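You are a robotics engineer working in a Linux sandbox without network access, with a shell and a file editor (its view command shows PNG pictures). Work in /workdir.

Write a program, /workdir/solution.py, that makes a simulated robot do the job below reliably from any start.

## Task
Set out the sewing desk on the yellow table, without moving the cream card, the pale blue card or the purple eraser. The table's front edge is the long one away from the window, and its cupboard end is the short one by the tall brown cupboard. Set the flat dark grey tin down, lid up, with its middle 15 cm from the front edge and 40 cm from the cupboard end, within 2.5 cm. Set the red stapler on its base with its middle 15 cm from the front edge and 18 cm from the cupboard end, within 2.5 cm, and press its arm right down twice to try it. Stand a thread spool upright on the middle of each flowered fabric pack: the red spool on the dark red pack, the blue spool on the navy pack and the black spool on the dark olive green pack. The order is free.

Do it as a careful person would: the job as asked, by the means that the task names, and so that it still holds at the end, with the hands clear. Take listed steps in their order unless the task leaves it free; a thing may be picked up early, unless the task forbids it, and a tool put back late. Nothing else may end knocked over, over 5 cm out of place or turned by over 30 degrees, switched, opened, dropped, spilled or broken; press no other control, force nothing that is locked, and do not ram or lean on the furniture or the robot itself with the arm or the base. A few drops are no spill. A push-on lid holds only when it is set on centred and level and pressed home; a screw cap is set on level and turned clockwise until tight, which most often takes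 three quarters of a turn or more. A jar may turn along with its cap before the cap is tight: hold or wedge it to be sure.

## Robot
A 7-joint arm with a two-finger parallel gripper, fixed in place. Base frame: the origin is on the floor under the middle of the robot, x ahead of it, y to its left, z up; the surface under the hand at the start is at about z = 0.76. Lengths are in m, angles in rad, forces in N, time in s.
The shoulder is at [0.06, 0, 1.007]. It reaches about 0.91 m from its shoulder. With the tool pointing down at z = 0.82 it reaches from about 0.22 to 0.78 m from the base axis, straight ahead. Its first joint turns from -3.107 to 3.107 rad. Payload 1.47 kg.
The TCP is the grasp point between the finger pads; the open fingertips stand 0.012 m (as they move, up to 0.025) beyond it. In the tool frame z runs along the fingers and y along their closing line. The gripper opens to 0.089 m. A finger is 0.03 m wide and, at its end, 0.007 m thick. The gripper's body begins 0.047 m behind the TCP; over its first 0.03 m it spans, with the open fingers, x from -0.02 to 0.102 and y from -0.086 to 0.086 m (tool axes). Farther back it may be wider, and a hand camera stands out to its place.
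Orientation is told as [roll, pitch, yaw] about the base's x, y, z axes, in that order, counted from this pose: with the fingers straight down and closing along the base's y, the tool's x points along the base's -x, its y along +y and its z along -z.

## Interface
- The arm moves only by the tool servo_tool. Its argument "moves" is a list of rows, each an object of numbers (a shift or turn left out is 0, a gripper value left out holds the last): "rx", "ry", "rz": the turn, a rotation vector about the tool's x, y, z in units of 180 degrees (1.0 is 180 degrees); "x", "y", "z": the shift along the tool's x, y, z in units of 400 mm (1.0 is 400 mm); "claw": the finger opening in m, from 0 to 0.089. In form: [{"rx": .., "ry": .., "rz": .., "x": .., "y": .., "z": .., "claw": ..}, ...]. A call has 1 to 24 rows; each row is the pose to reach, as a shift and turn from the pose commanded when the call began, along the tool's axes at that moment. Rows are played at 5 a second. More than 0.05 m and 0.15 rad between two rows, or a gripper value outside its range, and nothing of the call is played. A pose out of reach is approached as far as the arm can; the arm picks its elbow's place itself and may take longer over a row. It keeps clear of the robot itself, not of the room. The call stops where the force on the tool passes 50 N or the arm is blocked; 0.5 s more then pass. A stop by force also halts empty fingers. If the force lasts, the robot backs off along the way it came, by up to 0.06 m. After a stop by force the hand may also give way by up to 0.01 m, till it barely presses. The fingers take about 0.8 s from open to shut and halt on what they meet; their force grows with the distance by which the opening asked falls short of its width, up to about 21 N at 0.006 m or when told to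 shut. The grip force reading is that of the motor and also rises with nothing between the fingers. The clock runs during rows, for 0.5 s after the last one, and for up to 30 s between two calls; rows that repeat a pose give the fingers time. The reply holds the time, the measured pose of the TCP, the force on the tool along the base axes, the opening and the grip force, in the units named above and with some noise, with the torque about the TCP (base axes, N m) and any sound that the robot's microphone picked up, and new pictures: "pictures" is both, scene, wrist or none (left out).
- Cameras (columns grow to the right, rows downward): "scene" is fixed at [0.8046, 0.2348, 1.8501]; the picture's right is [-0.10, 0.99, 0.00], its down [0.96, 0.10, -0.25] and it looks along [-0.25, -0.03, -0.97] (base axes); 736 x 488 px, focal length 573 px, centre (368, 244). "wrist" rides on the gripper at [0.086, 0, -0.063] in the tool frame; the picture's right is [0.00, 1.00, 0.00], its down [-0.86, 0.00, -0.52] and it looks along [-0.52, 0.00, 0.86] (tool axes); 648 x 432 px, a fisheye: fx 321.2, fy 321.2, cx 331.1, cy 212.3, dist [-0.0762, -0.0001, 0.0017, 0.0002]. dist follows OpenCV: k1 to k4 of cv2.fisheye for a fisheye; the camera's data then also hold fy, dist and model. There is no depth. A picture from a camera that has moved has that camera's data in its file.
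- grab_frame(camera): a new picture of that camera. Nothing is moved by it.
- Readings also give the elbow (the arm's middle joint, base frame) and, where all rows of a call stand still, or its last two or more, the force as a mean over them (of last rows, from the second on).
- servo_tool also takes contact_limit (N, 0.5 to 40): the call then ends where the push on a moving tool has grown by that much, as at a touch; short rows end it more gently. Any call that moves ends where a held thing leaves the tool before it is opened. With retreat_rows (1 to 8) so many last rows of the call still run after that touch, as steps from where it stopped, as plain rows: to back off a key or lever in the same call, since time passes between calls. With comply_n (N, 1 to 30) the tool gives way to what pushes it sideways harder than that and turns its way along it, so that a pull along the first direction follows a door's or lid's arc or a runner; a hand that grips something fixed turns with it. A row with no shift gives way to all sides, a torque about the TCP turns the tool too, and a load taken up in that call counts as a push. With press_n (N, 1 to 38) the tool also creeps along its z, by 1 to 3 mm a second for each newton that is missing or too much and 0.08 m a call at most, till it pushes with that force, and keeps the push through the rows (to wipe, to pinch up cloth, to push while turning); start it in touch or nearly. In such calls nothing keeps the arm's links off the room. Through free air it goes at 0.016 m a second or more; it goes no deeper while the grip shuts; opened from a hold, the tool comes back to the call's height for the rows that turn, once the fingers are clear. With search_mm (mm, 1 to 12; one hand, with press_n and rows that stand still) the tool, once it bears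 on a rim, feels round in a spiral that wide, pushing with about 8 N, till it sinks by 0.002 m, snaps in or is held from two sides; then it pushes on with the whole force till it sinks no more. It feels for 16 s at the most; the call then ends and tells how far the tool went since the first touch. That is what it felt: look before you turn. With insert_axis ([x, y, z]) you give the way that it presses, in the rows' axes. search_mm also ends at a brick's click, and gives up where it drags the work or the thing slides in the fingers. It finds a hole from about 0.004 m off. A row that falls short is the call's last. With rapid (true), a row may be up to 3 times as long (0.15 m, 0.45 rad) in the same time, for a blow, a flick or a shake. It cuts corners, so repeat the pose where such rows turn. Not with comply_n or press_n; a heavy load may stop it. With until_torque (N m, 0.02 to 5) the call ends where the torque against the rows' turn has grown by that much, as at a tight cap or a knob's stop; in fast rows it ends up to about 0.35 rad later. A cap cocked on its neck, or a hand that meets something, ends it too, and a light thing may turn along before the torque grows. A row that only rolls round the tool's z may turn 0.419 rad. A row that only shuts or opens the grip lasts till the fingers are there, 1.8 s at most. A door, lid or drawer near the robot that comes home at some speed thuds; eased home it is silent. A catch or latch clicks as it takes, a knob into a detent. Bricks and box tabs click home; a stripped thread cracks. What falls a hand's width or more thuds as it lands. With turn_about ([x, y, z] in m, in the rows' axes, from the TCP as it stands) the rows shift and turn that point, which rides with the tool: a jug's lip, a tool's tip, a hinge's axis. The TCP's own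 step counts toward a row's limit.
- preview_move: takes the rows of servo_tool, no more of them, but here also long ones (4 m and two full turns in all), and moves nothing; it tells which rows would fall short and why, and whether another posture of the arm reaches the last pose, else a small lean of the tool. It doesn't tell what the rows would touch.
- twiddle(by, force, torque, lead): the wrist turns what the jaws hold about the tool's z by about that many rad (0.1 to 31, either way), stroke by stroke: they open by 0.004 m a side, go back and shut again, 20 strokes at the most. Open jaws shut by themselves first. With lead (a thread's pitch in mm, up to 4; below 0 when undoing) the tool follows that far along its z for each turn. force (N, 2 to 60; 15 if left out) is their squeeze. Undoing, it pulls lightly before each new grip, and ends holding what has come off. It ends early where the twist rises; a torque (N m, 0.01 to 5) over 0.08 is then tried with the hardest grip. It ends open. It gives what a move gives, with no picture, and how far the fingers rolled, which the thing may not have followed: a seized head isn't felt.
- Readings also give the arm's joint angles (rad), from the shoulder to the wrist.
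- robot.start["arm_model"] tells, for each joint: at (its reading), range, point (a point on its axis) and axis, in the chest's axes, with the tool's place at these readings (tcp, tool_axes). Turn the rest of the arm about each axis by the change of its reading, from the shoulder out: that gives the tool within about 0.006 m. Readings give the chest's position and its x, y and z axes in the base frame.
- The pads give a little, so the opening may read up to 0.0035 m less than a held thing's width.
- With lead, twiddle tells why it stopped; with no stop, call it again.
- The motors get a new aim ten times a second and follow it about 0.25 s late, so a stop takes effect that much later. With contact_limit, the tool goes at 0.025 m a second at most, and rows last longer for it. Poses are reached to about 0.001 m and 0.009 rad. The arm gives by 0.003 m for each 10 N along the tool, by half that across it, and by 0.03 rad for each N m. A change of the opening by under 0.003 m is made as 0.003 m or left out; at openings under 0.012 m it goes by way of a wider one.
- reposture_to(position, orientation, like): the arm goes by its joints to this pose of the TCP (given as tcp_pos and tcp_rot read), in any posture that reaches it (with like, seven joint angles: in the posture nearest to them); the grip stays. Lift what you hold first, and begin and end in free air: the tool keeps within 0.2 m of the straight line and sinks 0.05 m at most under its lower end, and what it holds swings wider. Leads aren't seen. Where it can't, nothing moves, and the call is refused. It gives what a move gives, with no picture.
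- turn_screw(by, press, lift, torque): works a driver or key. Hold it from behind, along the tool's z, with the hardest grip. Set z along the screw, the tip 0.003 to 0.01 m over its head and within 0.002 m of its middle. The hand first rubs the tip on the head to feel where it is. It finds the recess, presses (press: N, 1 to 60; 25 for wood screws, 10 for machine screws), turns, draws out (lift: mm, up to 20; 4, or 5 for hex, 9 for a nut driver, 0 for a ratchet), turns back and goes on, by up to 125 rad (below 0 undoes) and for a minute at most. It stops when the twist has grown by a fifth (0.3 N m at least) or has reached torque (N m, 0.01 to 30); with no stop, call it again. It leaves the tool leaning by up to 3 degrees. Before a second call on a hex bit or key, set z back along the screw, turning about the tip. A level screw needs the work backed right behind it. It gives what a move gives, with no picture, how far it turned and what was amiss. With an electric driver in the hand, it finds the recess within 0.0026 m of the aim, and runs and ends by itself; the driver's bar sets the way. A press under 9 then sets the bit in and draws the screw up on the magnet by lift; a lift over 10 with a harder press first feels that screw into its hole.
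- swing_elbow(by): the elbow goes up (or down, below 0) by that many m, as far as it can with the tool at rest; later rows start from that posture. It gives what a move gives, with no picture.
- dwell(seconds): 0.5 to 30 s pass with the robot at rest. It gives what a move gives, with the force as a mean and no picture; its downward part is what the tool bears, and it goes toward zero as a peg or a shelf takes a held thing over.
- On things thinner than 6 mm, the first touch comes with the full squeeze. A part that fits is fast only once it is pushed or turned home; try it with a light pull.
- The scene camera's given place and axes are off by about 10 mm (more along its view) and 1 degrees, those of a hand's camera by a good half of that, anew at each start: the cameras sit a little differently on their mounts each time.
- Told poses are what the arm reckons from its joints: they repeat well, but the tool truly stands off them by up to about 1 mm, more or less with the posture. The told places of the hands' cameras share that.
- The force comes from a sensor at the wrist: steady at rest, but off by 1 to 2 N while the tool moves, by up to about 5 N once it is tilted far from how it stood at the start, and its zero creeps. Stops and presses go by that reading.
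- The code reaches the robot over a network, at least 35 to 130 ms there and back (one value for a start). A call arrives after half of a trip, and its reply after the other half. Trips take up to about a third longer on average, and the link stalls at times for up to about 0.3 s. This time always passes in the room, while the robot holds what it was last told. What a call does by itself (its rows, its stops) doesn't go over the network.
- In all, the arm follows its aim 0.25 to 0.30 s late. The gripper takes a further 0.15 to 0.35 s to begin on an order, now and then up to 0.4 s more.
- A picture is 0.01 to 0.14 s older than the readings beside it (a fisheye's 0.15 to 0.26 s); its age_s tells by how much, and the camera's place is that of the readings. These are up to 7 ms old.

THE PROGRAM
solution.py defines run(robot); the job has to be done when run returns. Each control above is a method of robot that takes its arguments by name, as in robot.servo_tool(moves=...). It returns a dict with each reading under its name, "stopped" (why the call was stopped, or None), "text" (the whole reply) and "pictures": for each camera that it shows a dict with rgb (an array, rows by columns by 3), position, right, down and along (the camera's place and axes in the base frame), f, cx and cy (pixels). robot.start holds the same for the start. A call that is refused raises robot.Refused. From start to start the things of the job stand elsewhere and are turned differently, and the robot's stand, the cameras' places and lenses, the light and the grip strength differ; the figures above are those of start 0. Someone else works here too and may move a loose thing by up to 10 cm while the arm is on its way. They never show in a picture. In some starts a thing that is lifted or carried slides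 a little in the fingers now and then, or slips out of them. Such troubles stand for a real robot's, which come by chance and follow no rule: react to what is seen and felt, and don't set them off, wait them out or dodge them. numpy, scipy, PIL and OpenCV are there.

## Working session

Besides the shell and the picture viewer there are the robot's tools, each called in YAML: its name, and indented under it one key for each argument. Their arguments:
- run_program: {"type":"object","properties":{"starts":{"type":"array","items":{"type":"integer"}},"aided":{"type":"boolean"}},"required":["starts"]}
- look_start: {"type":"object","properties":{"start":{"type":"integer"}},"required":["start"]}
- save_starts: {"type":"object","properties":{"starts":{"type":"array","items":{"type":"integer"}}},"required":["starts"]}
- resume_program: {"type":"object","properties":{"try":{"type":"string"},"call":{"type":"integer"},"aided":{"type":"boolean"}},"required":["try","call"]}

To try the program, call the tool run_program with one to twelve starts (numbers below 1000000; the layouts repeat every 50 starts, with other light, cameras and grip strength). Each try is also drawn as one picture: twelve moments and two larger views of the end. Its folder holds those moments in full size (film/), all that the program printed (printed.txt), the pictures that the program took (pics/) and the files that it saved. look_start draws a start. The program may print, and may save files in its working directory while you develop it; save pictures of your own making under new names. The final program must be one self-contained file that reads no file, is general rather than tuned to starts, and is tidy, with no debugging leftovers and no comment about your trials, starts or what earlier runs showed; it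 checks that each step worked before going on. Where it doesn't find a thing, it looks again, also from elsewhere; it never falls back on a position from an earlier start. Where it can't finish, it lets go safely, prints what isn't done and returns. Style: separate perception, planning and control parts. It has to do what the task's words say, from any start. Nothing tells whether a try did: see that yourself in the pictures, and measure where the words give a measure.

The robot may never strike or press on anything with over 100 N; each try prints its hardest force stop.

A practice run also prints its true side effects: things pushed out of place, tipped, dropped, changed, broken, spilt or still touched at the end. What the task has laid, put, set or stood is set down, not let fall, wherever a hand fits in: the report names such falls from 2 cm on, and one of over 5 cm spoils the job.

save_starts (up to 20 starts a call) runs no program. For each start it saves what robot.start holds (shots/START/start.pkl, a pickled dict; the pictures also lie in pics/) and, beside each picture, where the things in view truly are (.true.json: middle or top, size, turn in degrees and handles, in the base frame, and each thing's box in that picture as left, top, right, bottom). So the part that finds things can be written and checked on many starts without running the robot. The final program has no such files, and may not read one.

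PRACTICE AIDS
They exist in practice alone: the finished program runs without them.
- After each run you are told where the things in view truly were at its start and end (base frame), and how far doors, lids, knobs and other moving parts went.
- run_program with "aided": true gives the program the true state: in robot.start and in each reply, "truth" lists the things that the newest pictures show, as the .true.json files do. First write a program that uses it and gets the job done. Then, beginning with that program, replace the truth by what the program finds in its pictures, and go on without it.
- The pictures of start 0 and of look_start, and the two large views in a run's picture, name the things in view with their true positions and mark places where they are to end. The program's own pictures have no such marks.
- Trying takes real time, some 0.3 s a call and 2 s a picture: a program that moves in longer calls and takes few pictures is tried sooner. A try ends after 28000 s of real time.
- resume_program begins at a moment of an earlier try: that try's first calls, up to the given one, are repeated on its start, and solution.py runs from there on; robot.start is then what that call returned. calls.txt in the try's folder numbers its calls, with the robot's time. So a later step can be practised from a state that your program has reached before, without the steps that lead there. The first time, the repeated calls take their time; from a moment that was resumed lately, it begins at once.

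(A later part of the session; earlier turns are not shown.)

```bash
cd /workdir && cat parts/e_control.py parts/f_job.py dev/trace.py
```

```text
# ======================================================================================
# Control
# ======================================================================================

class Surprise(Exception):
    """Something is not as it was believed to be, so the table has to be looked over again."""


class Arm:
    """Turns poses into rows, and keeps track of the pose and the opening that were last commanded."""

    def __init__(self, robot):
        self.robot, self.joints = robot, Joints(robot.start)
        self.reading = robot.start
        self.aim = self.pose
        self.claw = OPEN
        self.holding = False

    @property
    def pose(self):
        return Pose.read(self.reading)

    @property
    def width(self):
        return self.reading["gripper_width"]

    @property
    def push(self):
        """The upward force on the tool."""
        mean = self.reading.get("mean force")
        return float((self.reading["ft_force"] if mean is None else mean)[2])

    def row(self, pose):
        shift = (pose.point - self.aim.point) @ self.aim.axes / 0.4
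        spin = Rotation.from_matrix(self.aim.axes.T @ pose.axes).as_rotvec() / np.pi
        return dict(zip(("x", "y", "z", "rx", "ry", "rz", "claw"), map(float, (*shift, *spin, self.claw))))

    def play(self, poses, **options):
        """Plays the poses as rows; returns why the robot stopped, or None."""
        for first in range(0, len(poses), 24):
            batch = poses[first:first + 24]
            self.reading = self.robot.servo_tool(moves=[self.row(pose) for pose in batch], **options)
            stopped = self.reading["stopped"]
            if not (stopped or options) and np.linalg.norm(self.pose.point - batch[-1].point) > 0.015:
                stopped = "the arm fell short"
            self.aim = self.pose if stopped else batch[-1]
            if self.holding and self.width < 0.015:
                stopped = "the held thing left the tool"
            if stopped and "left the tool" in stopped:
                self.holding = False
                raise Surprise("it slipped out of the fingers")
            if stopped:
                return stopped
        return None

    def follow(self, waypoints, pace=1.0, settle=1):
        """Moves through the waypoints, easing in and out; `pace` scales the speed."""
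        stops = [self.aim, *waypoints]
        lengths = [a.rows_to(b) / pace + 1e-6 for a, b in zip(stops, stops[1:])]
        marks = np.concatenate([[0.0], np.cumsum(lengths)])
        count = int(np.ceil(marks[-1] + 1.3))
        speeds = np.minimum(np.minimum(np.arange(1, count + 1), np.arange(count, 0, -1)) / 1.7, 1.0)
        poses = []
        for mark in np.cumsum(speeds) * marks[-1] / speeds.sum():
            leg = min(np.searchsorted(marks, mark), len(lengths)) - 1
            poses.append(stops[leg].toward(stops[leg + 1], min((mark - marks[leg]) / lengths[leg], 1.0)))
        return self.play(poses + [stops[-1]] * settle)

    def go(self, waypoints, pace=1.0):
        """Moves through free air, and comes to rest right on the last pose."""
        goal, stopped = waypoints[-1], self.follow(waypoints, pace, settle=3)
        for _ in range(2):
            off = np.linalg.norm(self.pose.point - goal.point) + 0.1 * np.abs(self.pose.axes - goal.axes).max()
            if stopped or off < 0.0022:
                break
            self.aim = self.pose
            stopped = self.follow([goal], pace, settle=3)
        if stopped:
            raise Surprise(f"the arm did not get through: {stopped}")

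    def reposture(self, pose):
        """Goes to the pose by the joints, into the posture with the elbow up and the wrist unwound."""
        self.reading = self.robot.reposture_to(position=pose.point.tolist(), orientation=pose.angles,
                                               like=self.joints.fresh(pose).tolist())
        self.aim = self.pose if self.reading["stopped"] else pose

    def feel(self, pose, force, step=0.02):
        """Moves slowly to the pose; stops, and returns why, where it meets something."""
        count = int(np.linalg.norm(pose.point - self.aim.point) / step) + 1
        return self.play([self.aim.toward(pose, (k + 1) / count) for k in range(count)], contact_limit=force)

    def lower_till(self, push, lowest, step=0.001):
        """Steps down till the upward force has come to `push` and stays; False if it never does."""
        while self.aim.point[2] > lowest:
            self.play([self.aim.raised(-step)] * 3)
            if self.push > push:
                self.rest()
                if self.push > push - 0.25:
                    return True
        return False

    def rest(self):
        self.play([self.aim] * 4)

    def grip(self, claw):
        self.claw, self.holding = claw, False
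        self.rest()

    def close_on(self, width):
        self.grip(0.0)
        self.holding = self.width > 0.015
        if abs(self.width - width) > 0.005:
            raise Surprise("the fingers did not close on it as they should")

    def carry(self, route):
        self.go(route[:1], pace=0.3)
        self.go(route[1:], pace=0.4)

    def set_down(self, place, weight, give):
        """Lowers the held thing till it is borne, which may be up to `give` below the place.
        Returns how far above the place that was."""
        free = self.push
        if self.feel(place.raised(0.009), 2.0):
            self.go([self.aim.raised(0.003)], pace=0.3)
        if not self.lower_till(free + 0.7 + 0.7 * weight, place.point[2] - give):
            raise Surprise("nothing bears it there")
        return self.pose.point[2] - place.point[2]

    def press(self, pose, force):
        """Presses down from just over the pose and comes up again; returns how far under the pose it was stopped."""
        self.go([pose.raised(0.006)], pace=0.4)
        free = self.push
        stopped = self.play([self.aim] * 20, press_n=force)
        depth, met = pose.point[2] - self.pose.point[2], self.push - free
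        self.aim = self.pose
        self.go([pose.raised(0.012)], pace=0.3)
        if met < 0.5 * force:
            raise Surprise(f"the press met no stop: {stopped}")
        return depth

    def withdraw(self):
        """Sets down whatever is held, lets go and rises."""
        if self.holding:
            with suppress(Surprise):
                self.rest()
                self.feel(self.aim.at(at_height(self.aim.point, TABLE_Z + 0.02)), 2.0, step=0.002)
        self.grip(min(max(self.claw, self.width + 0.025), OPEN) if self.holding else self.claw)
        self.follow([self.aim.at(at_height(self.aim.point, max(self.aim.point[2], TABLE_Z + 0.14)))], pace=0.4)

    def view(self, camera, mount_error):
        view = View(self.robot.grab_frame(camera=camera)["pictures"][camera], mount_error)
        view.hide_robot(self.pose, self.width, np.array(self.reading["elbow"]))
        return view


# ======================================================================================
# The job
# ======================================================================================

PRESSES = 2
PRESS_SPOT = (0.041, 0.0, 0.057)    # on the stapler's arm, near its head
PRESS_STROKE = 0.0125
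LID_SPOT = (0.0, 0.0, 0.034)
ATTEMPTS = 5


class Job:
    """Looks the table over, does the steps that are open, and looks again till none is left."""

    def __init__(self, robot):
        self.robot, self.arm = robot, Arm(robot)
        self.mount_errors = {"wrist": np.zeros(6), "scene": np.zeros(6)}
        self.scene = None
        self.placed, self.presses, self.lid_in_doubt = set(), 0, False
        self.attempts, self.doubts = Counter(), Counter()
        self.mishaps = []

    # ---- looking ----

    def view(self, camera="wrist"):
        return self.arm.view(camera, self.mount_errors[camera])

    def views_from(self, table, lookouts):
        views = []
        for number, lookout in enumerate(lookouts):
            pose = lookout_pose(table, lookout)
            if self.scene and number == 0:
                self.unwind(pose)
            if self.scene and (number == 0 or lookouts is CLOSER_LOOKOUTS):
                self.arm.claw = OPEN
                self.arm.follow(plan_travel(self.scene, self.arm.aim, pose, OPEN))
            self.arm.follow([pose], settle=4)
            views.append(self.view())
            if number in (0, 4):
                views.append(self.view("scene"))
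        return views

    def sight_table(self):
        """The table's rough place, from the fixed camera or else from a look round with the hand."""
        views = [View(self.robot.start["pictures"]["scene"])]
        for azimuth in (0.0, -0.8, 0.8, -1.5, 1.5):
            table = find_table(views)
            if table:
                return table
            self.arm.reposture(Pose(at_height(0.38 * direction(azimuth), REST_Z + 0.05), azimuth, 0.4))
            self.arm.rest()
            views.append(self.view())
        raise Surprise("the table's edges do not show")

    def first_views(self):
        """Measures the cameras' mounting and the table; returns the table and the views taken."""
        self.arm.go([self.arm.aim.at(at_height(self.arm.aim.point, REST_Z))])
        table = self.sight_table()
        first = lookout_pose(table, LOOKOUTS[0])
        self.arm.reposture(first.at(at_height(first.point, REST_Z)))
        views = self.views_from(table, LOOKOUTS)
        close = [view for view in views if view.fisheye]
        self.mount_errors = calibrate(views, find_table(close) or table)
        table = refine_table(find_table(close) or table, close)
        if not table:
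            raise Surprise("the table's edges do not show clearly")
        return table, views

    def look_over(self):
        if self.scene:
            table, believed = self.scene.table, self.scene.things
            views = self.views_from(table, LOOKOUTS)
        else:
            (table, views), believed = self.first_views(), {}
        for more in (CLOSER_LOOKOUTS, None):
            things = find_things(Plan(table, views), believed, self.mishaps)
            self.scene = Scene(table, things, Clutter(table, views, list(things.values())))
            if len(things) == len(SHAPES) or not more:
                return
            views += self.views_from(table, more)

    def sight(self, name, view, least_seen=0.5, most=0.015):
        """Fits a thing to a close view, in which it must lie near to where it was believed to be."""
        believed = self.scene.things[name]
        thing, score = fit(believed, [view], least_seen=least_seen)
        self.scene.things[name] = thing if score > FOUND else believed
        if score <= FOUND or np.linalg.norm(thing.points - believed.points, axis=1).max() > most:
            raise Surprise(f"the {name} is not where it should be")
        return thing

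    def moved(self, names, view):
        """Those of the named things that have left their places. None is doubted more than twice."""
        views = [view, self.view("scene")]
        names = [name for name in names
                 if self.doubts[name] < 2 and any(has_left(self.scene.things[name], each) for each in views)]
        self.doubts.update(names)
        return names

    # ---- handling ----

    def unwind(self, goal):
        """Draws the hand in and gives the arm a fresh posture for the way to the goal."""
        self.arm.follow(plan_travel(self.scene, self.arm.aim, rest_pose(self.arm.aim), self.arm.claw))
        self.arm.reposture(rest_pose(goal))

    def hover(self, name, pose, opening):
        """Goes to just short of a pose on a thing and looks; returns the pose, fitted to what it shows."""
        believed = self.scene.things[name]
        self.unwind(pose)
        self.arm.claw = opening
        route = plan_travel(self.scene, self.arm.aim, pose.backed(CLEAR), opening)
        self.arm.go([*route, pose.backed(CLEAR), pose.backed(HOVER)])
        view = self.view()
        thing = self.sight(name, view, least_seen=0.3)
        for other in self.moved(self.scene.things.keys() - {name}, view):
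            raise Surprise(f"the {other} has been moved")
        return Pose(thing.to_base(believed.from_base(pose.point)), pose.heading + thing.yaw - believed.yaw, pose.tilt)

    def take(self, name, pick):
        """Grips the thing; returns the pose at which that was."""
        pick = self.hover(name, pick, GRIPS[name].opening)
        thing = self.scene.things[name]
        self.arm.go([pick.backed(HOVER - 0.005)])
        if self.arm.feel(pick, 5.0):
            raise Surprise(f"the fingers met something beside the {name}")
        self.sight(name, self.view(), least_seen=0.2, most=0.008)
        self.scene.things[name] = thing
        self.arm.close_on(GRIPS[name].width)
        return pick

    def put(self, thing, place):
        """Sets the held thing down as `thing`, lets go and checks that it stays. Returns how far it had slid."""
        name = thing.shape.name
        slid = self.arm.set_down(place, GRIPS[name].weight, 0.025 if name in PACK_GOALS else 0.008)
        self.scene.things[name] = thing
        self.arm.grip(GRIPS[name].opening)
        self.arm.go([place.backed(CLEAR)], pace=0.4)
        self.sight(name, self.view())
        return slid

    def transfer(self, name, plan):
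        pick = self.take(name, plan.pick)
        thing = self.scene.things[name]
        doubt, self.lid_in_doubt = self.lid_in_doubt, self.lid_in_doubt or name == "tin"
        route = plan_carry(self.scene, thing, pick, plan.place)
        self.arm.carry(route)
        near = [other for other, each in self.scene.things.items() if other != name and gap(each.place, plan.place.point) < 0.15]
        for other in self.moved(near, self.view()):
            self.arm.carry(route[::-1])
            self.put(thing, pick)
            raise Surprise(f"the {other} has been moved")
        if not thing.shape.lying:
            self.placed.add(name)
        slid = self.put(plan.result, plan.place)
        self.lid_in_doubt = doubt or (name == "tin" and slid > 0.005)

    def try_stapler(self):
        pose = self.hover("stapler", plan_press(self.scene, "stapler", PRESS_SPOT), 0.0)
        while self.presses < PRESSES:
            if abs(self.arm.press(pose, 18.0) - PRESS_STROKE) > 0.005:
                raise Surprise("the stapler's arm did not go right down")
            self.presses += 1

    def shut_lid(self):
        pose = self.hover("tin", plan_press(self.scene, "tin", LID_SPOT), 0.0)
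        if abs(self.arm.press(pose, 7.0)) > 0.003:
            raise Surprise("the tin's lid did not shut")
        self.lid_in_doubt = False

    # ---- choosing ----

    def is_known(self, name):
        return name in self.scene.things and PACK_GOALS.get(name, name) in self.scene.things

    def is_in_place(self, name):
        if name not in self.placed or not self.is_known(name) or self.scene.things[name].shape.lying:
            return False
        return gap(self.scene.things[name].place, goal_of(self.scene, name)) < (0.0235 if name in TABLE_GOALS else 0.014)

    def undone(self):
        steps = [f"placing the {name}" for name in ORDER if not (self.scene and self.is_in_place(name))]
        return steps + ["trying the stapler"] * (self.presses < PRESSES) + ["shutting the tin"] * self.lid_in_doubt

    def next_step(self):
        """Does the first open step that has room, or else the one with the most. False if none can be done."""
        for name, wanted, step in (("stapler", self.presses < PRESSES, self.try_stapler),
                                   ("tin", self.lid_in_doubt, self.shut_lid)):
            if wanted and self.is_in_place(name) and self.attempts[step.__name__] < ATTEMPTS:
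                self.attempts[step.__name__] += 1
                step()
                return True
        plans = {}
        for name in ORDER:
            if self.is_known(name) and not self.is_in_place(name) and self.attempts[name] < ATTEMPTS:
                planner = plan_stand_up if self.scene.things[name].shape.lying else plan_transfer
                plans[name] = planner(self.scene, self.arm.joints, name)
                if plans[name].cost < 7:
                    break
        if not plans:
            return False
        name = min(plans, key=lambda name: plans[name].cost)
        self.attempts[name] += 1
        self.transfer(name, plans[name])
        return True

    def work(self):
        for _ in range(12):
            try:
                self.look_over()
                if not self.next_step():
                    return
                while self.next_step():
                    pass
            except (Surprise, self.robot.Refused) as surprise:
                print(f"Looking again: {surprise}")
                self.mishaps.append(self.arm.pose.point)
                self.arm.withdraw()


def run(robot):
    job = Job(robot)
    job.work()
    undone = job.undone()
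    print("Not done: " + ", ".join(undone) if undone else "The sewing desk is set out.")


# ---- dev tracing ----
import pickle as _pk, time as _tm, traceback as _tb
_LOG=[]; _EV=[]
def _ev(job,*a): _EV.append(f"[{job.arm.reading['t']:.0f}] "+' '.join(str(x) for x in a))
def _wrapm(cls,name,after):
    f=getattr(cls,name)
    def g(self,*a,**k):
        try: r=f(self,*a,**k)
        except Exception as e:
            if cls is Job: _ev(self,name,'raised',repr(e))
            raise
        after(self,r,*a,**k); return r
    setattr(cls,name,g)
_J=[]
class _Spy:
    def __init__(s,r): s.r=r; s.start=r.start; s.Refused=r.Refused; s.last=r.start; s.calls=[]
    def __getattr__(s,n):
        f=getattr(s.r,n)
        def g(**k):
            r=f(**k)
            if n=='grab_frame':
                c=k['camera']; _LOG.append(dict(tag=f"{s.last['t']:.0f}",cam=c,pic=r['pictures'][c],reading={k:v for k,v in s.last.items() if k not in('pictures','truth')},truth=r.get('truth')))
            else:
                s.last=r; s.calls.append((n,{a:b for a,b in k.items() if a!='moves'},len(k.get('moves',[])),{a:b for a,b in r.items() if a not in('pictures','truth')}))
                if r['stopped']: _EV.append(f"[{r['t']:.0f}]    call {len(s.calls)+len(_LOG)} stop: {r['stopped'][:90]} z={r['tcp_pos'][2]}")
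            return r
        return g
def _st(job): return {n:(int(t.shape.lying),t.place,t.yaw) for n,t in job.scene.things.items()}
def _after_look(job,r):
    _LOG[-1]['things']=_st(job); _LOG[-1]['table']=(job.scene.table.corner,job.scene.table.angle); _LOG[-1]['err']=job.mount_errors
    _ev(job,'LOOK pic',len(_LOG),' '.join(f"{n[:3]}{n[-1]}{'L'*t.shape.lying}:{','.join(str(round(x*1000)) for x in job.scene.table.from_base(t.place))}" for n,t in job.scene.things.items()))
_wrapm(Job,'look_over',_after_look)
_fit=fit; _lastfit=[None]
def fit(*a,**k):
    r=_fit(*a,**k); _lastfit[0]=r[1]; return r
_sight=Job.sight
def _s(j,n,*a,**k):
    b=j.scene.things[n]
    try: return _sight(j,n,*a,**k)
    finally: _ev(j,'  sight',n,'pic',len(_LOG)-1,f'moved {np.linalg.norm(j.scene.things[n].points-b.points,axis=1).max()*1000:.1f} q {_lastfit[0]:.2f}')
Job.sight=_s
_wd=Arm.withdraw
def _w(a):
    import sys; _ev(_J[0],'SURPRISE',str(sys.exc_info()[1])[:150],'holding',a.holding,'width',a.width); return _wd(a)
Arm.withdraw=_w
_tr=Job.transfer
def _transfer(j,n,p):
    _ev(j,'TRANSFER',n,f'cost {p.cost:.1f} reh {rehearse(j.scene,j.arm.joints,p.pick,p.place):.1f} tilt {p.pick.tilt} twist {p.pick.twist:.1f} {p.place.twist:.1f} goal off {gap(p.result.place,goal_of(j.scene,n))*1000:.0f}'); return _tr(j,n,p)
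Job.transfer=_transfer
_wrapm(Arm,'set_down',lambda a,r,*x:_ev(_J[0],f'  set_down {r*1000:.1f} push {a.push}'))
_wrapm(Arm,'press',lambda a,r,*x:_ev(_J[0],f'  press depth {r*1000:.1f}'))
_wrapm(Arm,'close_on',lambda a,r,*x:_ev(_J[0],f'  closed {a.width}'))
_init=Job.__init__
def _i(j,r): _init(j,r); _J[:]=[j]
Job.__init__=_i
_run=run
def run(robot):
    spy=_Spy(robot); t0=_tm.time()
    _J[:]=[]
    try: (_dev if '_dev' in globals() else _run)(spy)
    except BaseException:
        _EV.append(_tb.format_exc()); raise
    finally:
        for l in _LOG: l['pic']=dict(l['pic'],rgb=cv2.imencode('.png',l['pic']['rgb'])[1])
        _pk.dump(dict(log=_LOG,calls=spy.calls),open('trace.pkl','wb')); open('events.txt','w').write('\n'.join(_EV)+f'\nreal {_tm.time()-t0:.0f}s\n')
```

run_program:
  starts: [101,104,105,106,108,111,113,114,122,124,125,142]
  aided: true

```text
start 101: the program ran to its end; ended at 321 s after 184 calls; force stops 0; side effects: none; picture: runs/014_start101/film.png
truly, at the start (base frame, m): button tin middle [0.527, 0.475, 0.771], turned -55.0 degrees; yellow table top [0.4, 0.52, 0.76], turned -90.0 degrees; stapler middle [0.378, 0.256, 0.776], turned -70.0 degrees; stapler arm middle [0.379, 0.255, 0.801], turned to -0.0 degrees (shut 0.0, open 9.0); thread spool middle [0.546, -0.093, 0.781], turned -88.0 degrees; red fabric pack middle [0.725, -0.035, 0.766], turned -72.0 degrees; thread spool middle [0.568, 0.247, 0.781], turned 158.0 degrees; navy fabric pack middle [0.613, 0.032, 0.773], turned -85.0 degrees; thread spool middle [0.714, 0.393, 0.781], turned -36.0 degrees; olive fabric pack middle [0.765, 0.116, 0.766], turned -68.0 degrees; cream gift card middle [0.327, 0.535, 0.76], turned -147.0 degrees; blue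 gift card middle [0.282, 0.683, 0.76], turned -127.0 degrees; eraser middle [0.436, -0.117, 0.766], turned 77.0 degrees; button tin lid middle [0.527, 0.475, 0.788], turned to -0.0 degrees (shut 0.0, open 110.0)
truly, at the end (base frame, m): yellow table top [0.4, 0.52, 0.76], turned -90.0 degrees; stapler middle [0.386, -0.172, 0.776], turned 165.0 degrees; stapler arm middle [0.384, -0.172, 0.801], turned to -0.0 degrees (shut 0.0, open 9.0); thread spool middle [0.726, -0.036, 0.794], turned -73.0 degrees; red fabric pack middle [0.725, -0.035, 0.766], turned -72.0 degrees; thread spool middle [0.612, 0.033, 0.801], turned 123.0 degrees; navy fabric pack middle [0.613, 0.032, 0.773], turned -85.0 degrees; thread spool middle [0.766, 0.116, 0.794], turned -50.0 degrees; olive fabric pack middle [0.765, 0.116, 0.766], turned -68.0 degrees; cream gift card middle [0.327, 0.535, 0.76], turned -147.0 degrees; blue gift card middle [0.282, 0.683, 0.76], turned -127.0 degrees; eraser middle [0.436, -0.117, 0.766], turned 77.0 degrees; button tin lid middle [0.392, 0.059, 0.788], turned to -0.0 degrees (shut 0.0, open 110.0)
truly, parts that move: stapler arm turns from 0 (shut) to 9 (open) degrees: -0 at the start, -0 to 9 on the way, -0 at the end; button tin lid turns from 0 (shut) to 110 (open) degrees: -0 at the start, -0 to 10.9 on the way, -0 at the end; kitchen scale tare button slides from 0 (shut) to 2 (open) mm: -0 at the start, -0 to -0 on the way, -0 at the end
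The sewing desk is set out.

start 104: the program ran to its end; ended at 326 s after 189 calls; force stops 0; side effects: none; picture: runs/014_start104/film.png
truly, at the start (base frame, m): button tin middle [0.503, 0.381, 0.771], turned -55.0 degrees; yellow table top [0.4, 0.52, 0.76], turned -90.0 degrees; stapler middle [0.398, 0.094, 0.776], turned -70.0 degrees; stapler arm middle [0.399, 0.093, 0.801], turned to -0.0 degrees (shut 0.0, open 9.0); thread spool middle [0.495, -0.032, 0.781], turned -3.0 degrees; red fabric pack middle [0.725, -0.035, 0.766], turned -72.0 degrees; thread spool middle [0.575, 0.229, 0.781], turned 79.0 degrees; navy fabric pack middle [0.613, 0.032, 0.773], turned -85.0 degrees; thread spool middle [0.751, 0.402, 0.781], turned 141.0 degrees; olive fabric pack middle [0.765, 0.116, 0.766], turned -68.0 degrees; cream gift card middle [0.354, 0.286, 0.76], turned -64.0 degrees; blue gift card middle [0.335, 0.642, 0.76], turned -5.0 degrees; eraser middle [0.439, -0.234, 0.766], turned -27.0 degrees; dream catcher kit middle [0.609, -0.214, 0.86], turned -90.0 degrees; colouring kit middle [0.663, -0.184, 0.891], turned -91.0 degrees; scratch art kit middle [0.634, -0.218, 0.867], turned -91.0 degrees
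truly, at the end (base frame, m): button tin middle [0.389, 0.057, 0.771], turned -150.0 degrees; yellow table top [0.4, 0.52, 0.76], turned -90.0 degrees; stapler middle [0.39, -0.158, 0.776], turned -15.0 degrees; stapler arm middle [0.391, -0.158, 0.801], turned to -0.0 degrees (shut 0.0, open 9.0); thread spool middle [0.725, -0.036, 0.794], turned -63.0 degrees; red fabric pack middle [0.725, -0.035, 0.766], turned -72.0 degrees; thread spool middle [0.612, 0.034, 0.801], turned 63.0 degrees; navy fabric pack middle [0.613, 0.032, 0.773], turned -85.0 degrees; thread spool middle [0.767, 0.116, 0.794], turned 126.0 degrees; olive fabric pack middle [0.765, 0.116, 0.766], turned -68.0 degrees; cream gift card middle [0.354, 0.286, 0.76], turned -64.0 degrees; blue gift card middle [0.335, 0.642, 0.76], turned -5.0 degrees; eraser middle [0.439, -0.234, 0.766], turned -27.0 degrees; button tin lid middle [0.389, 0.057, 0.788], turned to 0.0 degrees (shut 0.0, open 110.0)
truly, parts that move: stapler arm turns from 0 (shut) to 9 (open) degrees: -0 at the start, -0 to 9 on the way, -0 at the end; button tin lid turns from 0 (shut) to 110 (open) degrees: -0 at the start, -0 to 1 on the way, 0 at the end; kitchen scale tare button slides from 0 (shut) to 2 (open) mm: -0 at the start, -0 to -0 on the way, -0 at the end
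The sewing desk is set out.

start 105: the program crashed; ended at 315 s after 183 calls; force stops 0; side effects: none; picture: runs/014_start105/film.png
truly, at the start (base frame, m): button tin middle [0.543, 0.534, 0.771], turned -55.0 degrees; yellow table top [0.4, 0.57, 0.76], turned -90.0 degrees; stapler middle [0.39, 0.144, 0.776], turned -70.0 degrees; stapler arm middle [0.39, 0.143, 0.801], turned to -0.0 degrees (shut 0.0, open 9.0); thread spool middle [0.506, -0.064, 0.781], turned -26.0 degrees; red fabric pack middle [0.725, 0.015, 0.766], turned -72.0 degrees; thread spool middle [0.575, 0.3, 0.781], turned 10.0 degrees; navy fabric pack middle [0.613, 0.082, 0.773], turned -85.0 degrees; thread spool middle [0.755, 0.435, 0.781], turned 158.0 degrees; olive fabric pack middle [0.765, 0.167, 0.766], turned -68.0 degrees; cream gift card middle [0.279, 0.367, 0.76], turned -177.0 degrees; blue gift card middle [0.285, 0.489, 0.76], turned 94.0 degrees; eraser middle [0.432, -0.122, 0.766], turned -7.0 degrees; dream catcher kit middle [0.609, -0.164, 0.86], turned -90.0 degrees; scratch art kit middle [0.634, -0.168, 0.867], turned -91.0 degrees; colouring kit middle [0.663, -0.134, 0.891], turned -91.0 degrees
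truly, at the end (base frame, m): button tin middle [0.392, 0.109, 0.771], turned -90.0 degrees; yellow table top [0.4, 0.57, 0.76], turned -90.0 degrees; stapler middle [0.373, -0.102, 0.776], turned -120.0 degrees; stapler arm middle [0.372, -0.103, 0.801], turned to -0.0 degrees (shut 0.0, open 9.0); thread spool middle [0.726, 0.015, 0.794], turned -27.0 degrees; red fabric pack middle [0.725, 0.015, 0.766], turned -72.0 degrees; thread spool middle [0.611, 0.085, 0.801], turned -22.0 degrees; navy fabric pack middle [0.613, 0.082, 0.773], turned -85.0 degrees; thread spool middle [0.767, 0.167, 0.794], turned 143.0 degrees; olive fabric pack middle [0.765, 0.167, 0.766], turned -68.0 degrees; cream gift card middle [0.279, 0.367, 0.76], turned -177.0 degrees; blue gift card middle [0.285, 0.489, 0.76], turned 94.0 degrees; eraser middle [0.432, -0.122, 0.766], turned -7.0 degrees; button tin lid middle [0.391, 0.109, 0.789], turned to 0.0 degrees (shut 0.0, open 110.0)
truly, parts that move: stapler arm turns from 0 (shut) to 9 (open) degrees: -0 at the start, -0 to 9 on the way, -0 at the end; button tin lid turns from 0 (shut) to 110 (open) degrees: -0 at the start, -0 to 1.4 on the way, 0 at the end; kitchen scale tare button slides from 0 (shut) to 2 (open) mm: -0 at the start, -0 to -0 on the way, -0 at the end
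Traceback (most recent call last):
  File "solution.py", line 1619, in run
    try: (_dev if '_dev' in globals() else _run)(spy)
         ~~~~~~~~~~~~~~~~~~~~~~~~~~~~~~~~~~~~~~~^^^^^
  File "solution.py", line 1556, in run
    undone = job.undone()
  File "solution.py", line 1515, in undone
    return steps + ["trying the stapler"] * (self.presses < PRESSES) + ["shutting the tin"] * self.lid_in_doubt
                                                                       ~~~~~~~~~~~~~~~~~~~~~^~~~~~~~~~~~~~~~~~~
TypeError: can't multiply sequence by non-int of type 'numpy.bool'

start 106: the program ran to its end; ended at 335 s after 198 calls; force stops 0; side effects: none; picture: runs/014_start106/film.png
truly, at the start (base frame, m): button tin middle [-0.007, 0.503, 0.771], turned -10.0 degrees; yellow table top [-0.05, 0.686, 0.76], turned -45.0 degrees; stapler middle [0.167, 0.319, 0.776], turned -25.0 degrees; stapler arm middle [0.169, 0.318, 0.801], turned to -0.0 degrees (shut 0.0, open 9.0); thread spool middle [0.521, 0.306, 0.781], turned -172.0 degrees; red fabric pack middle [0.572, 0.523, 0.766], turned -27.0 degrees; thread spool middle [0.267, 0.612, 0.781], turned 99.0 degrees; navy fabric pack middle [0.446, 0.492, 0.773], turned -40.0 degrees; thread spool middle [0.314, 0.829, 0.781], turned 131.0 degrees; olive fabric pack middle [0.493, 0.659, 0.766], turned -23.0 degrees; cream gift card middle [-0.002, 0.703, 0.76], turned -128.0 degrees; blue gift card middle [-0.109, 0.805, 0.76], turned 146.0 degrees; eraser middle [0.296, 0.144, 0.766], turned -111.0 degrees; dream catcher kit middle [0.617, 0.315, 0.86], turned -45.0 degrees; colouring kit middle [0.634, 0.375, 0.891], turned -46.0 degrees; scratch art kit middle [0.637, 0.33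, 0.867], turned -46.0 degrees
truly, at the end (base frame, m): button tin middle [0.269, 0.35, 0.771], turned -120.0 degrees; yellow table top [-0.05, 0.686, 0.76], turned -45.0 degrees; stapler middle [0.424, 0.197, 0.776], turned -105.0 degrees; stapler arm middle [0.424, 0.195, 0.801], turned to -0.0 degrees (shut 0.0, open 9.0); thread spool middle [0.573, 0.524, 0.794], turned 172.0 degrees; red fabric pack middle [0.572, 0.523, 0.766], turned -27.0 degrees; thread spool middle [0.446, 0.493, 0.801], turned 65.0 degrees; navy fabric pack middle [0.446, 0.492, 0.773], turned -40.0 degrees; thread spool middle [0.495, 0.66, 0.794], turned 117.0 degrees; olive fabric pack middle [0.493, 0.659, 0.766], turned -23.0 degrees; cream gift card middle [-0.002, 0.703, 0.76], turned -128.0 degrees; blue gift card middle [-0.109, 0.805, 0.76], turned 146.0 degrees; eraser middle [0.296, 0.144, 0.766], turned -111.0 degrees; button tin lid middle [0.269, 0.35, 0.789], turned to 0.2 degrees (shut 0.0, open 110.0)
truly, parts that move: stapler arm turns from 0 (shut) to 9 (open) degrees: -0 at the start, -0 to 9 on the way, -0 at the end; button tin lid turns from 0 (shut) to 110 (open) degrees: -0 at the start, -0 to 1.6 on the way, 0.2 at the end; kitchen scale tare button slides from 0 (shut) to 2 (open) mm: -0 at the start, -0 to -0 on the way, -0 at the end
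The sewing desk is set out.

start 108: the program ran to its end; ended at 372 s after 214 calls; force stops 0; side effects: none; picture: runs/014_start108/film.png
truly, at the start (base frame, m): button tin middle [0.24, 0.537, 0.771], turned -10.0 degrees; yellow table top [0.056, 0.58, 0.76], turned -45.0 degrees; stapler middle [0.279, 0.285, 0.776], turned -25.0 degrees; stapler arm middle [0.28, 0.284, 0.801], turned to -0.0 degrees (shut 0.0, open 9.0); thread spool middle [0.518, 0.251, 0.781], turned -72.0 degrees; red fabric pack middle [0.678, 0.417, 0.766], turned -27.0 degrees; thread spool middle [0.392, 0.557, 0.781], turned 10.0 degrees; navy fabric pack middle [0.552, 0.386, 0.773], turned -40.0 degrees; thread spool middle [0.382, 0.725, 0.781], turned -9.0 degrees; olive fabric pack middle [0.6, 0.553, 0.766], turned -23.0 degrees; cream gift card middle [0.071, 0.38, 0.76], turned 136.0 degrees; blue gift card middle [-0.029, 0.663, 0.76], turned 107.0 degrees; eraser middle [0.23, 0.221, 0.766], turned 127.0 degrees; dream catcher kit middle [0.724, 0.209, 0.86], turned -45.0 degrees; scratch art kit middle [0.743, 0.224, 0.867], turned -46.0 degrees; colouring kit middle [0.74, 0.269, 0.891], turned -46.0 degrees
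truly, at the end (base frame, m): button tin middle [0.373, 0.25, 0.771], turned 15.0 degrees; yellow table top [0.056, 0.58, 0.76], turned -45.0 degrees; stapler middle [0.529, 0.092, 0.776], turned 0.0 degrees; stapler arm middle [0.53, 0.092, 0.801], turned to -0.0 degrees (shut 0.0, open 9.0); thread spool middle [0.679, 0.418, 0.794], turned -105.0 degrees; red fabric pack middle [0.678, 0.417, 0.766], turned -27.0 degrees; thread spool middle [0.551, 0.387, 0.801], turned -8.0 degrees; navy fabric pack middle [0.552, 0.386, 0.773], turned -40.0 degrees; thread spool middle [0.601, 0.554, 0.794], turned -25.0 degrees; olive fabric pack middle [0.6, 0.553, 0.766], turned -23.0 degrees; cream gift card middle [0.071, 0.38, 0.76], turned 136.0 degrees; blue gift card middle [-0.029, 0.663, 0.76], turned 107.0 degrees; eraser middle [0.23, 0.221, 0.766], turned 127.0 degrees; button tin lid middle [0.373, 0.25, 0.788], turned to -0.0 degrees (shut 0.0, open 110.0)
truly, parts that move: stapler arm turns from 0 (shut) to 9 (open) degrees: -0 at the start, -0 to 9 on the way, -0 at the end; button tin lid turns from 0 (shut) to 110 (open) degrees: -0 at the start, -0 to 1.3 on the way, -0 at the end; kitchen scale tare button slides from 0 (shut) to 2 (open) mm: -0 at the start, -0 to -0 on the way, -0 at the end
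Looking again: the red spool is not where it should be
The sewing desk is set out.

start 111: the program ran to its end; ended at 329 s after 192 calls; force stops 0; side effects: none; picture: runs/014_start111/film.png
truly, at the start (base frame, m): button tin middle [0.375, 0.499, 0.771], turned -55.0 degrees; yellow table top [0.4, 0.52, 0.76], turned -90.0 degrees; stapler middle [0.335, 0.063, 0.776], turned -70.0 degrees; stapler arm middle [0.335, 0.062, 0.801], turned to -0.0 degrees (shut 0.0, open 9.0); thread spool middle [0.5, -0.06, 0.781], turned -90.0 degrees; red fabric pack middle [0.725, -0.035, 0.766], turned -72.0 degrees; thread spool middle [0.621, 0.274, 0.781], turned 93.0 degrees; navy fabric pack middle [0.613, 0.032, 0.773], turned -85.0 degrees; thread spool middle [0.779, 0.377, 0.781], turned 58.0 degrees; olive fabric pack middle [0.765, 0.117, 0.766], turned -68.0 degrees; cream gift card middle [0.528, 0.313, 0.76], turned -52.0 degrees; blue gift card middle [0.315, 0.665, 0.76], turned 166.0 degrees; eraser middle [0.281, -0.247, 0.766], turned -90.0 degrees; dream catcher kit middle [0.609, -0.214, 0.86], turned -90.0 degrees; scratch art kit middle [0.634, -0.218, 0.867], turned -91.0 degrees; colouring kit middle [0.663, -0.184, 0.891], turned -91.0 degrees
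truly, at the end (base frame, m): button tin middle [0.389, 0.057, 0.771], turned -150.0 degrees; yellow table top [0.4, 0.52, 0.76], turned -90.0 degrees; stapler middle [0.39, -0.16, 0.776], turned -30.0 degrees; stapler arm middle [0.392, -0.161, 0.801], turned to -0.0 degrees (shut 0.0, open 9.0); thread spool middle [0.725, -0.036, 0.794], turned -180.0 degrees; red fabric pack middle [0.725, -0.035, 0.766], turned -72.0 degrees; thread spool middle [0.611, 0.034, 0.801], turned 78.0 degrees; navy fabric pack middle [0.613, 0.032, 0.773], turned -85.0 degrees; thread spool middle [0.767, 0.116, 0.794], turned 42.0 degrees; olive fabric pack middle [0.765, 0.117, 0.766], turned -68.0 degrees; cream gift card middle [0.528, 0.313, 0.76], turned -52.0 degrees; blue gift card middle [0.315, 0.665, 0.76], turned 166.0 degrees; eraser middle [0.281, -0.247, 0.766], turned -90.0 degrees; button tin lid middle [0.389, 0.057, 0.788], turned to 0.0 degrees (shut 0.0, open 110.0)
truly, parts that move: stapler arm turns from 0 (shut) to 9 (open) degrees: -0 at the start, -0 to 9 on the way, -0 at the end; button tin lid turns from 0 (shut) to 110 (open) degrees: -0 at the start, -0 to 1.3 on the way, 0 at the end; kitchen scale tare button slides from 0 (shut) to 2 (open) mm: -0 at the start, -0 to -0 on the way, -0 at the end
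The sewing desk is set out.

start 113: the program ran to its end; ended at 320 s after 187 calls; force stops 0; side effects: none; picture: runs/014_start113/film.png
truly, at the start (base frame, m): button tin middle [0.541, 0.474, 0.771], turned -55.0 degrees; yellow table top [0.4, 0.57, 0.76], turned -90.0 degrees; stapler middle [0.332, 0.107, 0.776], turned -70.0 degrees; stapler arm middle [0.332, 0.106, 0.801], turned to -0.0 degrees (shut 0.0, open 9.0); thread spool middle [0.494, 0.09, 0.781], turned 18.0 degrees; red fabric pack middle [0.725, 0.015, 0.766], turned -72.0 degrees; thread spool middle [0.566, 0.219, 0.781], turned -97.0 degrees; navy fabric pack middle [0.613, 0.082, 0.773], turned -85.0 degrees; thread spool middle [0.734, 0.422, 0.781], turned 135.0 degrees; olive fabric pack middle [0.765, 0.167, 0.766], turned -68.0 degrees; cream gift card middle [0.358, 0.265, 0.76], turned 140.0 degrees; blue gift card middle [0.361, 0.466, 0.76], turned 94.0 degrees; eraser middle [0.348, -0.174, 0.766], turned -178.0 degrees; dream catcher kit middle [0.609, -0.164, 0.86], turned -90.0 degrees; colouring kit middle [0.663, -0.134, 0.891], turned -91.0 degrees; scratch art kit middle [0.634, -0.168, 0.867], turned -91.0 degrees
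truly, at the end (base frame, m): button tin middle [0.384, 0.108, 0.771], turned -165.0 degrees; yellow table top [0.4, 0.57, 0.76], turned -90.0 degrees; stapler middle [0.39, -0.109, 0.776], turned -30.0 degrees; stapler arm middle [0.391, -0.11, 0.801], turned to -0.0 degrees (shut 0.0, open 9.0); thread spool middle [0.726, 0.015, 0.794], turned -25.0 degrees; red fabric pack middle [0.725, 0.015, 0.766], turned -72.0 degrees; thread spool middle [0.612, 0.085, 0.801], turned -116.0 degrees; navy fabric pack middle [0.613, 0.082, 0.773], turned -85.0 degrees; thread spool middle [0.766, 0.167, 0.794], turned 120.0 degrees; olive fabric pack middle [0.765, 0.167, 0.766], turned -68.0 degrees; cream gift card middle [0.358, 0.265, 0.76], turned 140.0 degrees; blue gift card middle [0.361, 0.466, 0.76], turned 94.0 degrees; eraser middle [0.348, -0.174, 0.766], turned -178.0 degrees; button tin lid middle [0.384, 0.109, 0.788], turned to -0.0 degrees (shut 0.0, open 110.0)
truly, parts that move: stapler arm turns from 0 (shut) to 9 (open) degrees: -0 at the start, -0 to 9 on the way, -0 at the end; button tin lid turns from 0 (shut) to 110 (open) degrees: -0 at the start, -0 to 1.4 on the way, -0 at the end; kitchen scale tare button slides from 0 (shut) to 2 (open) mm: -0 at the start, -0 to -0 on the way, -0 at the end
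The sewing desk is set out.

start 114: the program ran to its end; ended at 326 s after 190 calls; force stops 0; side effects: none; picture: runs/014_start114/film.png
truly, at the start (base frame, m): button tin middle [0.504, 0.391, 0.771], turned -55.0 degrees; yellow table top [0.4, 0.52, 0.76], turned -90.0 degrees; stapler middle [0.466, 0.184, 0.776], turned -70.0 degrees; stapler arm middle [0.467, 0.183, 0.801], turned to -0.0 degrees (shut 0.0, open 9.0); thread spool middle [0.496, 0.004, 0.781], turned -162.0 degrees; red fabric pack middle [0.725, -0.035, 0.766], turned -72.0 degrees; thread spool middle [0.619, 0.212, 0.781], turned -115.0 degrees; navy fabric pack middle [0.613, 0.032, 0.773], turned -85.0 degrees; thread spool middle [0.695, 0.377, 0.781], turned -157.0 degrees; olive fabric pack middle [0.765, 0.116, 0.766], turned -68.0 degrees; cream gift card middle [0.342, 0.215, 0.76], turned -151.0 degrees; blue gift card middle [0.369, 0.661, 0.76], turned 72.0 degrees; eraser middle [0.275, 0.012, 0.766], turned 109.0 degrees; button tin lid middle [0.504, 0.391, 0.788], turned to -0.0 degrees (shut 0.0, open 110.0)
truly, at the end (base frame, m): button tin middle [0.389, 0.057, 0.771], turned -150.0 degrees; yellow table top [0.4, 0.52, 0.76], turned -90.0 degrees; stapler middle [0.389, -0.16, 0.776], turned 165.0 degrees; stapler arm middle [0.388, -0.16, 0.801], turned to -0.0 degrees (shut 0.0, open 9.0); thread spool middle [0.726, -0.035, 0.794], turned 138.0 degrees; red fabric pack middle [0.725, -0.035, 0.766], turned -72.0 degrees; thread spool middle [0.613, 0.035, 0.801], turned -132.0 degrees; navy fabric pack middle [0.613, 0.032, 0.773], turned -85.0 degrees; thread spool middle [0.766, 0.116, 0.794], turned -172.0 degrees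; olive fabric pack middle [0.765, 0.116, 0.766], turned -68.0 degrees; cream gift card middle [0.342, 0.215, 0.76], turned -151.0 degrees; blue gift card middle [0.369, 0.661, 0.76], turned 72.0 degrees; eraser middle [0.275, 0.012, 0.766], turned 109.0 degrees; button tin lid middle [0.389, 0.057, 0.788], turned to 0.0 degrees (shut 0.0, open 110.0)
truly, parts that move: stapler arm turns from 0 (shut) to 9 (open) degrees: -0 at the start, -0 to 9 on the way, -0 at the end; button tin lid turns from 0 (shut) to 110 (open) degrees: -0 at the start, -0 to 1.3 on the way, 0 at the end; kitchen scale tare button slides from 0 (shut) to 2 (open) mm: -0 at the start, -0 to -0 on the way, -0 at the end
The sewing desk is set out.

start 122: the program ran to its end; ended at 367 s after 210 calls; force stops 0; side effects: none; picture: runs/014_start122/film.png
truly, at the start (base frame, m): button tin middle [0.462, 0.476, 0.771], turned -55.0 degrees; yellow table top [0.35, 0.57, 0.76], turned -90.0 degrees; stapler middle [0.329, 0.203, 0.776], turned -70.0 degrees; stapler arm middle [0.33, 0.202, 0.801], turned to -0.0 degrees (shut 0.0, open 9.0); thread spool middle [0.445, 0.043, 0.781], turned 175.0 degrees; red fabric pack middle [0.675, 0.015, 0.766], turned -72.0 degrees; thread spool middle [0.549, 0.277, 0.781], turned -45.0 degrees; navy fabric pack middle [0.563, 0.082, 0.773], turned -85.0 degrees; thread spool middle [0.741, 0.428, 0.781], turned 12.0 degrees; olive fabric pack middle [0.715, 0.166, 0.766], turned -68.0 degrees; cream gift card middle [0.227, 0.375, 0.76], turned 75.0 degrees; blue gift card middle [0.256, 0.57, 0.76], turned 50.0 degrees; eraser middle [0.375, -0.009, 0.766], turned -172.0 degrees; dream catcher kit middle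 [0.559, -0.164, 0.86], turned -90.0 degrees; colouring kit middle [0.613, -0.134, 0.891], turned -91.0 degrees; scratch art kit middle [0.584, -0.168, 0.867], turned -91.0 degrees
truly, at the end (base frame, m): button tin middle [0.342, 0.106, 0.771], turned -150.0 degrees; yellow table top [0.35, 0.57, 0.76], turned -90.0 degrees; stapler middle [0.339, -0.112, 0.776], turned -166.0 degrees; stapler arm middle [0.338, -0.113, 0.801], turned to -0.0 degrees (shut 0.0, open 9.0); thread spool middle [0.676, 0.014, 0.794], turned 146.0 degrees; red fabric pack middle [0.675, 0.015, 0.766], turned -72.0 degrees; thread spool middle [0.562, 0.083, 0.801], turned -59.0 degrees; navy fabric pack middle [0.563, 0.082, 0.773], turned -85.0 degrees; thread spool middle [0.718, 0.165, 0.794], turned -3.0 degrees; olive fabric pack middle [0.715, 0.166, 0.766], turned -68.0 degrees; cream gift card middle [0.227, 0.375, 0.76], turned 75.0 degrees; blue gift card middle [0.256, 0.57, 0.76], turned 50.0 degrees; eraser middle [0.375, -0.009, 0.766], turned -172.0 degrees; button tin lid middle [0.342, 0.106, 0.788], turned to -0.0 degrees (shut 0.0, open 110.0)
truly, parts that move: stapler arm turns from 0 (shut) to 9 (open) degrees: -0 at the start, -0 to 9 on the way, -0 at the end; button tin lid turns from 0 (shut) to 110 (open) degrees: -0 at the start, -0 to 1 on the way, -0 at the end; kitchen scale tare button slides from 0 (shut) to 2 (open) mm: -0 at the start, -0 to -0 on the way, -0 at the end
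Looking again: the stapler is not where it should be
The sewing desk is set out.

start 124: the program crashed; ended at 651 s after 365 calls; force stops 0; side effects: none; picture: runs/014_start124/film.png
truly, at the start (base frame, m): button tin middle [0.584, 0.473, 0.771], turned -55.0 degrees; yellow table top [0.45, 0.52, 0.76], turned -90.0 degrees; stapler middle [0.481, 0.153, 0.776], turned -70.0 degrees; stapler arm middle [0.482, 0.152, 0.801], turned to -0.0 degrees (shut 0.0, open 9.0); thread spool middle [0.59, -0.117, 0.781], turned -101.0 degrees; red fabric pack middle [0.775, -0.035, 0.766], turned -72.0 degrees; thread spool middle [0.675, 0.25, 0.781], turned -103.0 degrees; navy fabric pack middle [0.663, 0.032, 0.773], turned -85.0 degrees; thread spool middle [0.793, 0.343, 0.781], turned 13.0 degrees; olive fabric pack middle [0.815, 0.116, 0.766], turned -68.0 degrees; cream gift card middle [0.379, 0.439, 0.76], turned -111.0 degrees; blue gift card middle [0.45, 0.627, 0.76], turned -128.0 degrees; eraser middle [0.417, -0.206, 0.766], turned 147.0 degrees
truly, at the end (base frame, m): button tin middle [0.444, 0.059, 0.771], turned -120.0 degrees; yellow table top [0.45, 0.52, 0.76], turned -90.0 degrees; stapler middle [0.44, -0.148, 0.776], turned 0.0 degrees; stapler arm middle [0.441, -0.148, 0.801], turned to -0.0 degrees (shut 0.0, open 9.0); thread spool middle [0.59, -0.117, 0.781], turned -101.0 degrees; red fabric pack middle [0.775, -0.035, 0.766], turned -72.0 degrees; thread spool middle [0.662, 0.033, 0.801], turned -118.0 degrees; navy fabric pack middle [0.663, 0.032, 0.773], turned -85.0 degrees; thread spool middle [0.818, 0.116, 0.794], turned -1.0 degrees; olive fabric pack middle [0.815, 0.116, 0.766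], turned -68.0 degrees; cream gift card middle [0.379, 0.439, 0.76], turned -111.0 degrees; blue gift card middle [0.45, 0.627, 0.76], turned -128.0 degrees; eraser middle [0.417, -0.206, 0.766], turned 147.0 degrees; weighing bowl middle [0.635, 0.63, 0.783], turned -90.0 degrees; bead mug middle [0.77, 0.56, 0.807], turned -90.0 degrees
truly, parts that move: stapler arm turns from 0 (shut) to 9 (open) degrees: -0 at the start, -0 to 9 on the way, -0 at the end; button tin lid turns from 0 (shut) to 110 (open) degrees: -0 at the start, -0 to 1.1 on the way, -0 at the end
Looking again: the red spool is not where it should be
Looking again: the red spool is not where it should be
Looking again: the red spool is not where it should be
Looking again: the red spool is not where it should be
Looking again: the red spool is not where it should be
Looking again: the red spool has been moved
Looking again: the red spool has been moved
Traceback (most recent call last):
  File "solution.py", line 1619, in run
    try: (_dev if '_dev' in globals() else _run)(spy)
         ~~~~~~~~~~~~~~~~~~~~~~~~~~~~~~~~~~~~~~~^^^^^
  File "solution.py", line 1556, in run
    undone = job.undone()
  File "solution.py", line 1515, in undone
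    return steps + ["trying the stapler"] * (self.presses < PRESSES) + ["shutting the tin"] * self.lid_in_doubt
                                                                       ~~~~~~~~~~~~~~~~~~~~~^~~~~~~~~~~~~~~~~~~
TypeError: can't multiply sequence by non-int of type 'numpy.bool'

start 125: the program ran to its end; ended at 325 s after 183 calls; force stops 0; side effects: none; picture: runs/014_start125/film.png
truly, at the start (base frame, m): button tin middle [0.521, 0.423, 0.771], turned -55.0 degrees; yellow table top [0.45, 0.52, 0.76], turned -90.0 degrees; stapler middle [0.404, 0.13, 0.776], turned -70.0 degrees; stapler arm middle [0.405, 0.129, 0.801], turned to -0.0 degrees (shut 0.0, open 9.0); thread spool middle [0.545, 0.052, 0.781], turned 23.0 degrees; red fabric pack middle [0.775, -0.035, 0.766], turned -72.0 degrees; thread spool middle [0.65, 0.2, 0.781], turned -90.0 degrees; navy fabric pack middle [0.663, 0.032, 0.773], turned -85.0 degrees; thread spool middle [0.654, 0.256, 0.781], turned 3.0 degrees; olive fabric pack middle [0.815, 0.116, 0.766], turned -68.0 degrees; cream gift card middle [0.362, 0.41, 0.76], turned 15.0 degrees; blue gift card middle [0.472, 0.633, 0.76], turned -109.0 degrees; eraser middle [0.541, -0.216, 0.766], turned -136.0 degrees; button tin lid middle [0.521, 0.423, 0.788], turned to -0.0 degrees (shut 0.0, open 110.0); pink sewing kit middle [0.777, 0.254, 0.764], turned -90.0 degrees
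truly, at the end (base frame, m): yellow table top [0.45, 0.52, 0.76], turned -90.0 degrees; stapler middle [0.44, -0.159, 0.776], turned -15.0 degrees; stapler arm middle [0.441, -0.16, 0.801], turned to -0.0 degrees (shut 0.0, open 9.0); thread spool middle [0.776, -0.036, 0.794], turned -21.0 degrees; red fabric pack middle [0.775, -0.035, 0.766], turned -72.0 degrees; thread spool middle [0.663, 0.034, 0.801], turned -109.0 degrees; navy fabric pack middle [0.663, 0.032, 0.773], turned -85.0 degrees; thread spool middle [0.817, 0.116, 0.794], turned -42.0 degrees; olive fabric pack middle [0.815, 0.116, 0.766], turned -68.0 degrees; cream gift card middle [0.362, 0.41, 0.76], turned 15.0 degrees; blue gift card middle [0.472, 0.633, 0.76], turned -109.0 degrees; eraser middle [0.541, -0.216, 0.766], turned -136.0 degrees; button tin lid middle [0.442, 0.058, 0.788], turned to -0.0 degrees (shut 0.0, open 110.0)
truly, parts that move: stapler arm turns from 0 (shut) to 9 (open) degrees: -0 at the start, -0 to 9 on the way, -0 at the end; button tin lid turns from 0 (shut) to 110 (open) degrees: -0 at the start, -0 to 1.5 on the way, -0 at the end
The sewing desk is set out.

start 142: the program crashed; ended at 384 s after 218 calls; force stops 0; side effects: none; picture: runs/014_start142/film.png
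truly, at the start (base frame, m): button tin middle [0.599, 0.435, 0.771], turned -55.0 degrees; yellow table top [0.45, 0.52, 0.76], turned -90.0 degrees; stapler middle [0.35, 0.113, 0.776], turned -70.0 degrees; stapler arm middle [0.35, 0.112, 0.801], turned to -0.0 degrees (shut 0.0, open 9.0); thread spool middle [0.55, -0.06, 0.781], turned -90.0 degrees; red fabric pack middle [0.775, -0.035, 0.766], turned -72.0 degrees; thread spool middle [0.6, 0.185, 0.781], turned -118.0 degrees; navy fabric pack middle [0.663, 0.032, 0.773], turned -85.0 degrees; thread spool middle [0.763, 0.391, 0.781], turned -62.0 degrees; olive fabric pack middle [0.815, 0.117, 0.766], turned -68.0 degrees; cream gift card middle [0.368, 0.373, 0.76], turned -165.0 degrees; blue gift card middle [0.463, 0.568, 0.76], turned -15.0 degrees; eraser middle [0.478, -0.102, 0.766], turned 115.0 degrees; dream catcher kit middle [0.659, -0.214, 0.86], turned -90.0 degrees; colouring kit middle [0.713, -0.184, 0.891], turned -91.0 degrees; scratch art kit middle [0.684, -0.218, 0.867], turned -91.0 degrees
truly, at the end (base frame, m): button tin middle [0.443, 0.059, 0.771], turned -120.0 degrees; yellow table top [0.45, 0.52, 0.76], turned -90.0 degrees; stapler middle [0.44, -0.159, 0.776], turned -45.0 degrees; stapler arm middle [0.441, -0.16, 0.801], turned to -0.0 degrees (shut 0.0, open 9.0); thread spool middle [0.776, -0.034, 0.794], turned -135.0 degrees; red fabric pack middle [0.775, -0.035, 0.766], turned -72.0 degrees; thread spool middle [0.663, 0.034, 0.801], turned -142.0 degrees; navy fabric pack middle [0.663, 0.032, 0.773], turned -85.0 degrees; thread spool middle [0.817, 0.117, 0.794], turned -76.0 degrees; olive fabric pack middle [0.815, 0.117, 0.766], turned -68.0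 degrees; cream gift card middle [0.368, 0.373, 0.76], turned -165.0 degrees; blue gift card middle [0.463, 0.568, 0.76], turned -15.0 degrees; eraser middle [0.478, -0.102, 0.766], turned 115.0 degrees; button tin lid middle [0.443, 0.059, 0.788], turned to -0.0 degrees (shut 0.0, open 110.0)
truly, parts that move: stapler arm turns from 0 (shut) to 9 (open) degrees: -0 at the start, -0 to 9 on the way, -0 at the end; button tin lid turns from 0 (shut) to 110 (open) degrees: -0 at the start, -0 to 1 on the way, -0 at the end; kitchen scale tare button slides from 0 (shut) to 2 (open) mm: -0 at the start, -0 to -0 on the way, -0 at the end
Looking again: it slipped out of the fingers
Traceback (most recent call last):
  File "solution.py", line 1619, in run
    try: (_dev if '_dev' in globals() else _run)(spy)
         ~~~~~~~~~~~~~~~~~~~~~~~~~~~~~~~~~~~~~~~^^^^^
  File "solution.py", line 1556, in run
    undone = job.undone()
  File "solution.py", line 1515, in undone
    return steps + ["trying the stapler"] * (self.presses < PRESSES) + ["shutting the tin"] * self.lid_in_doubt
                                                                       ~~~~~~~~~~~~~~~~~~~~~^~~~~~~~~~~~~~~~~~~
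TypeError: can't multiply sequence by non-int of type 'numpy.bool'
```

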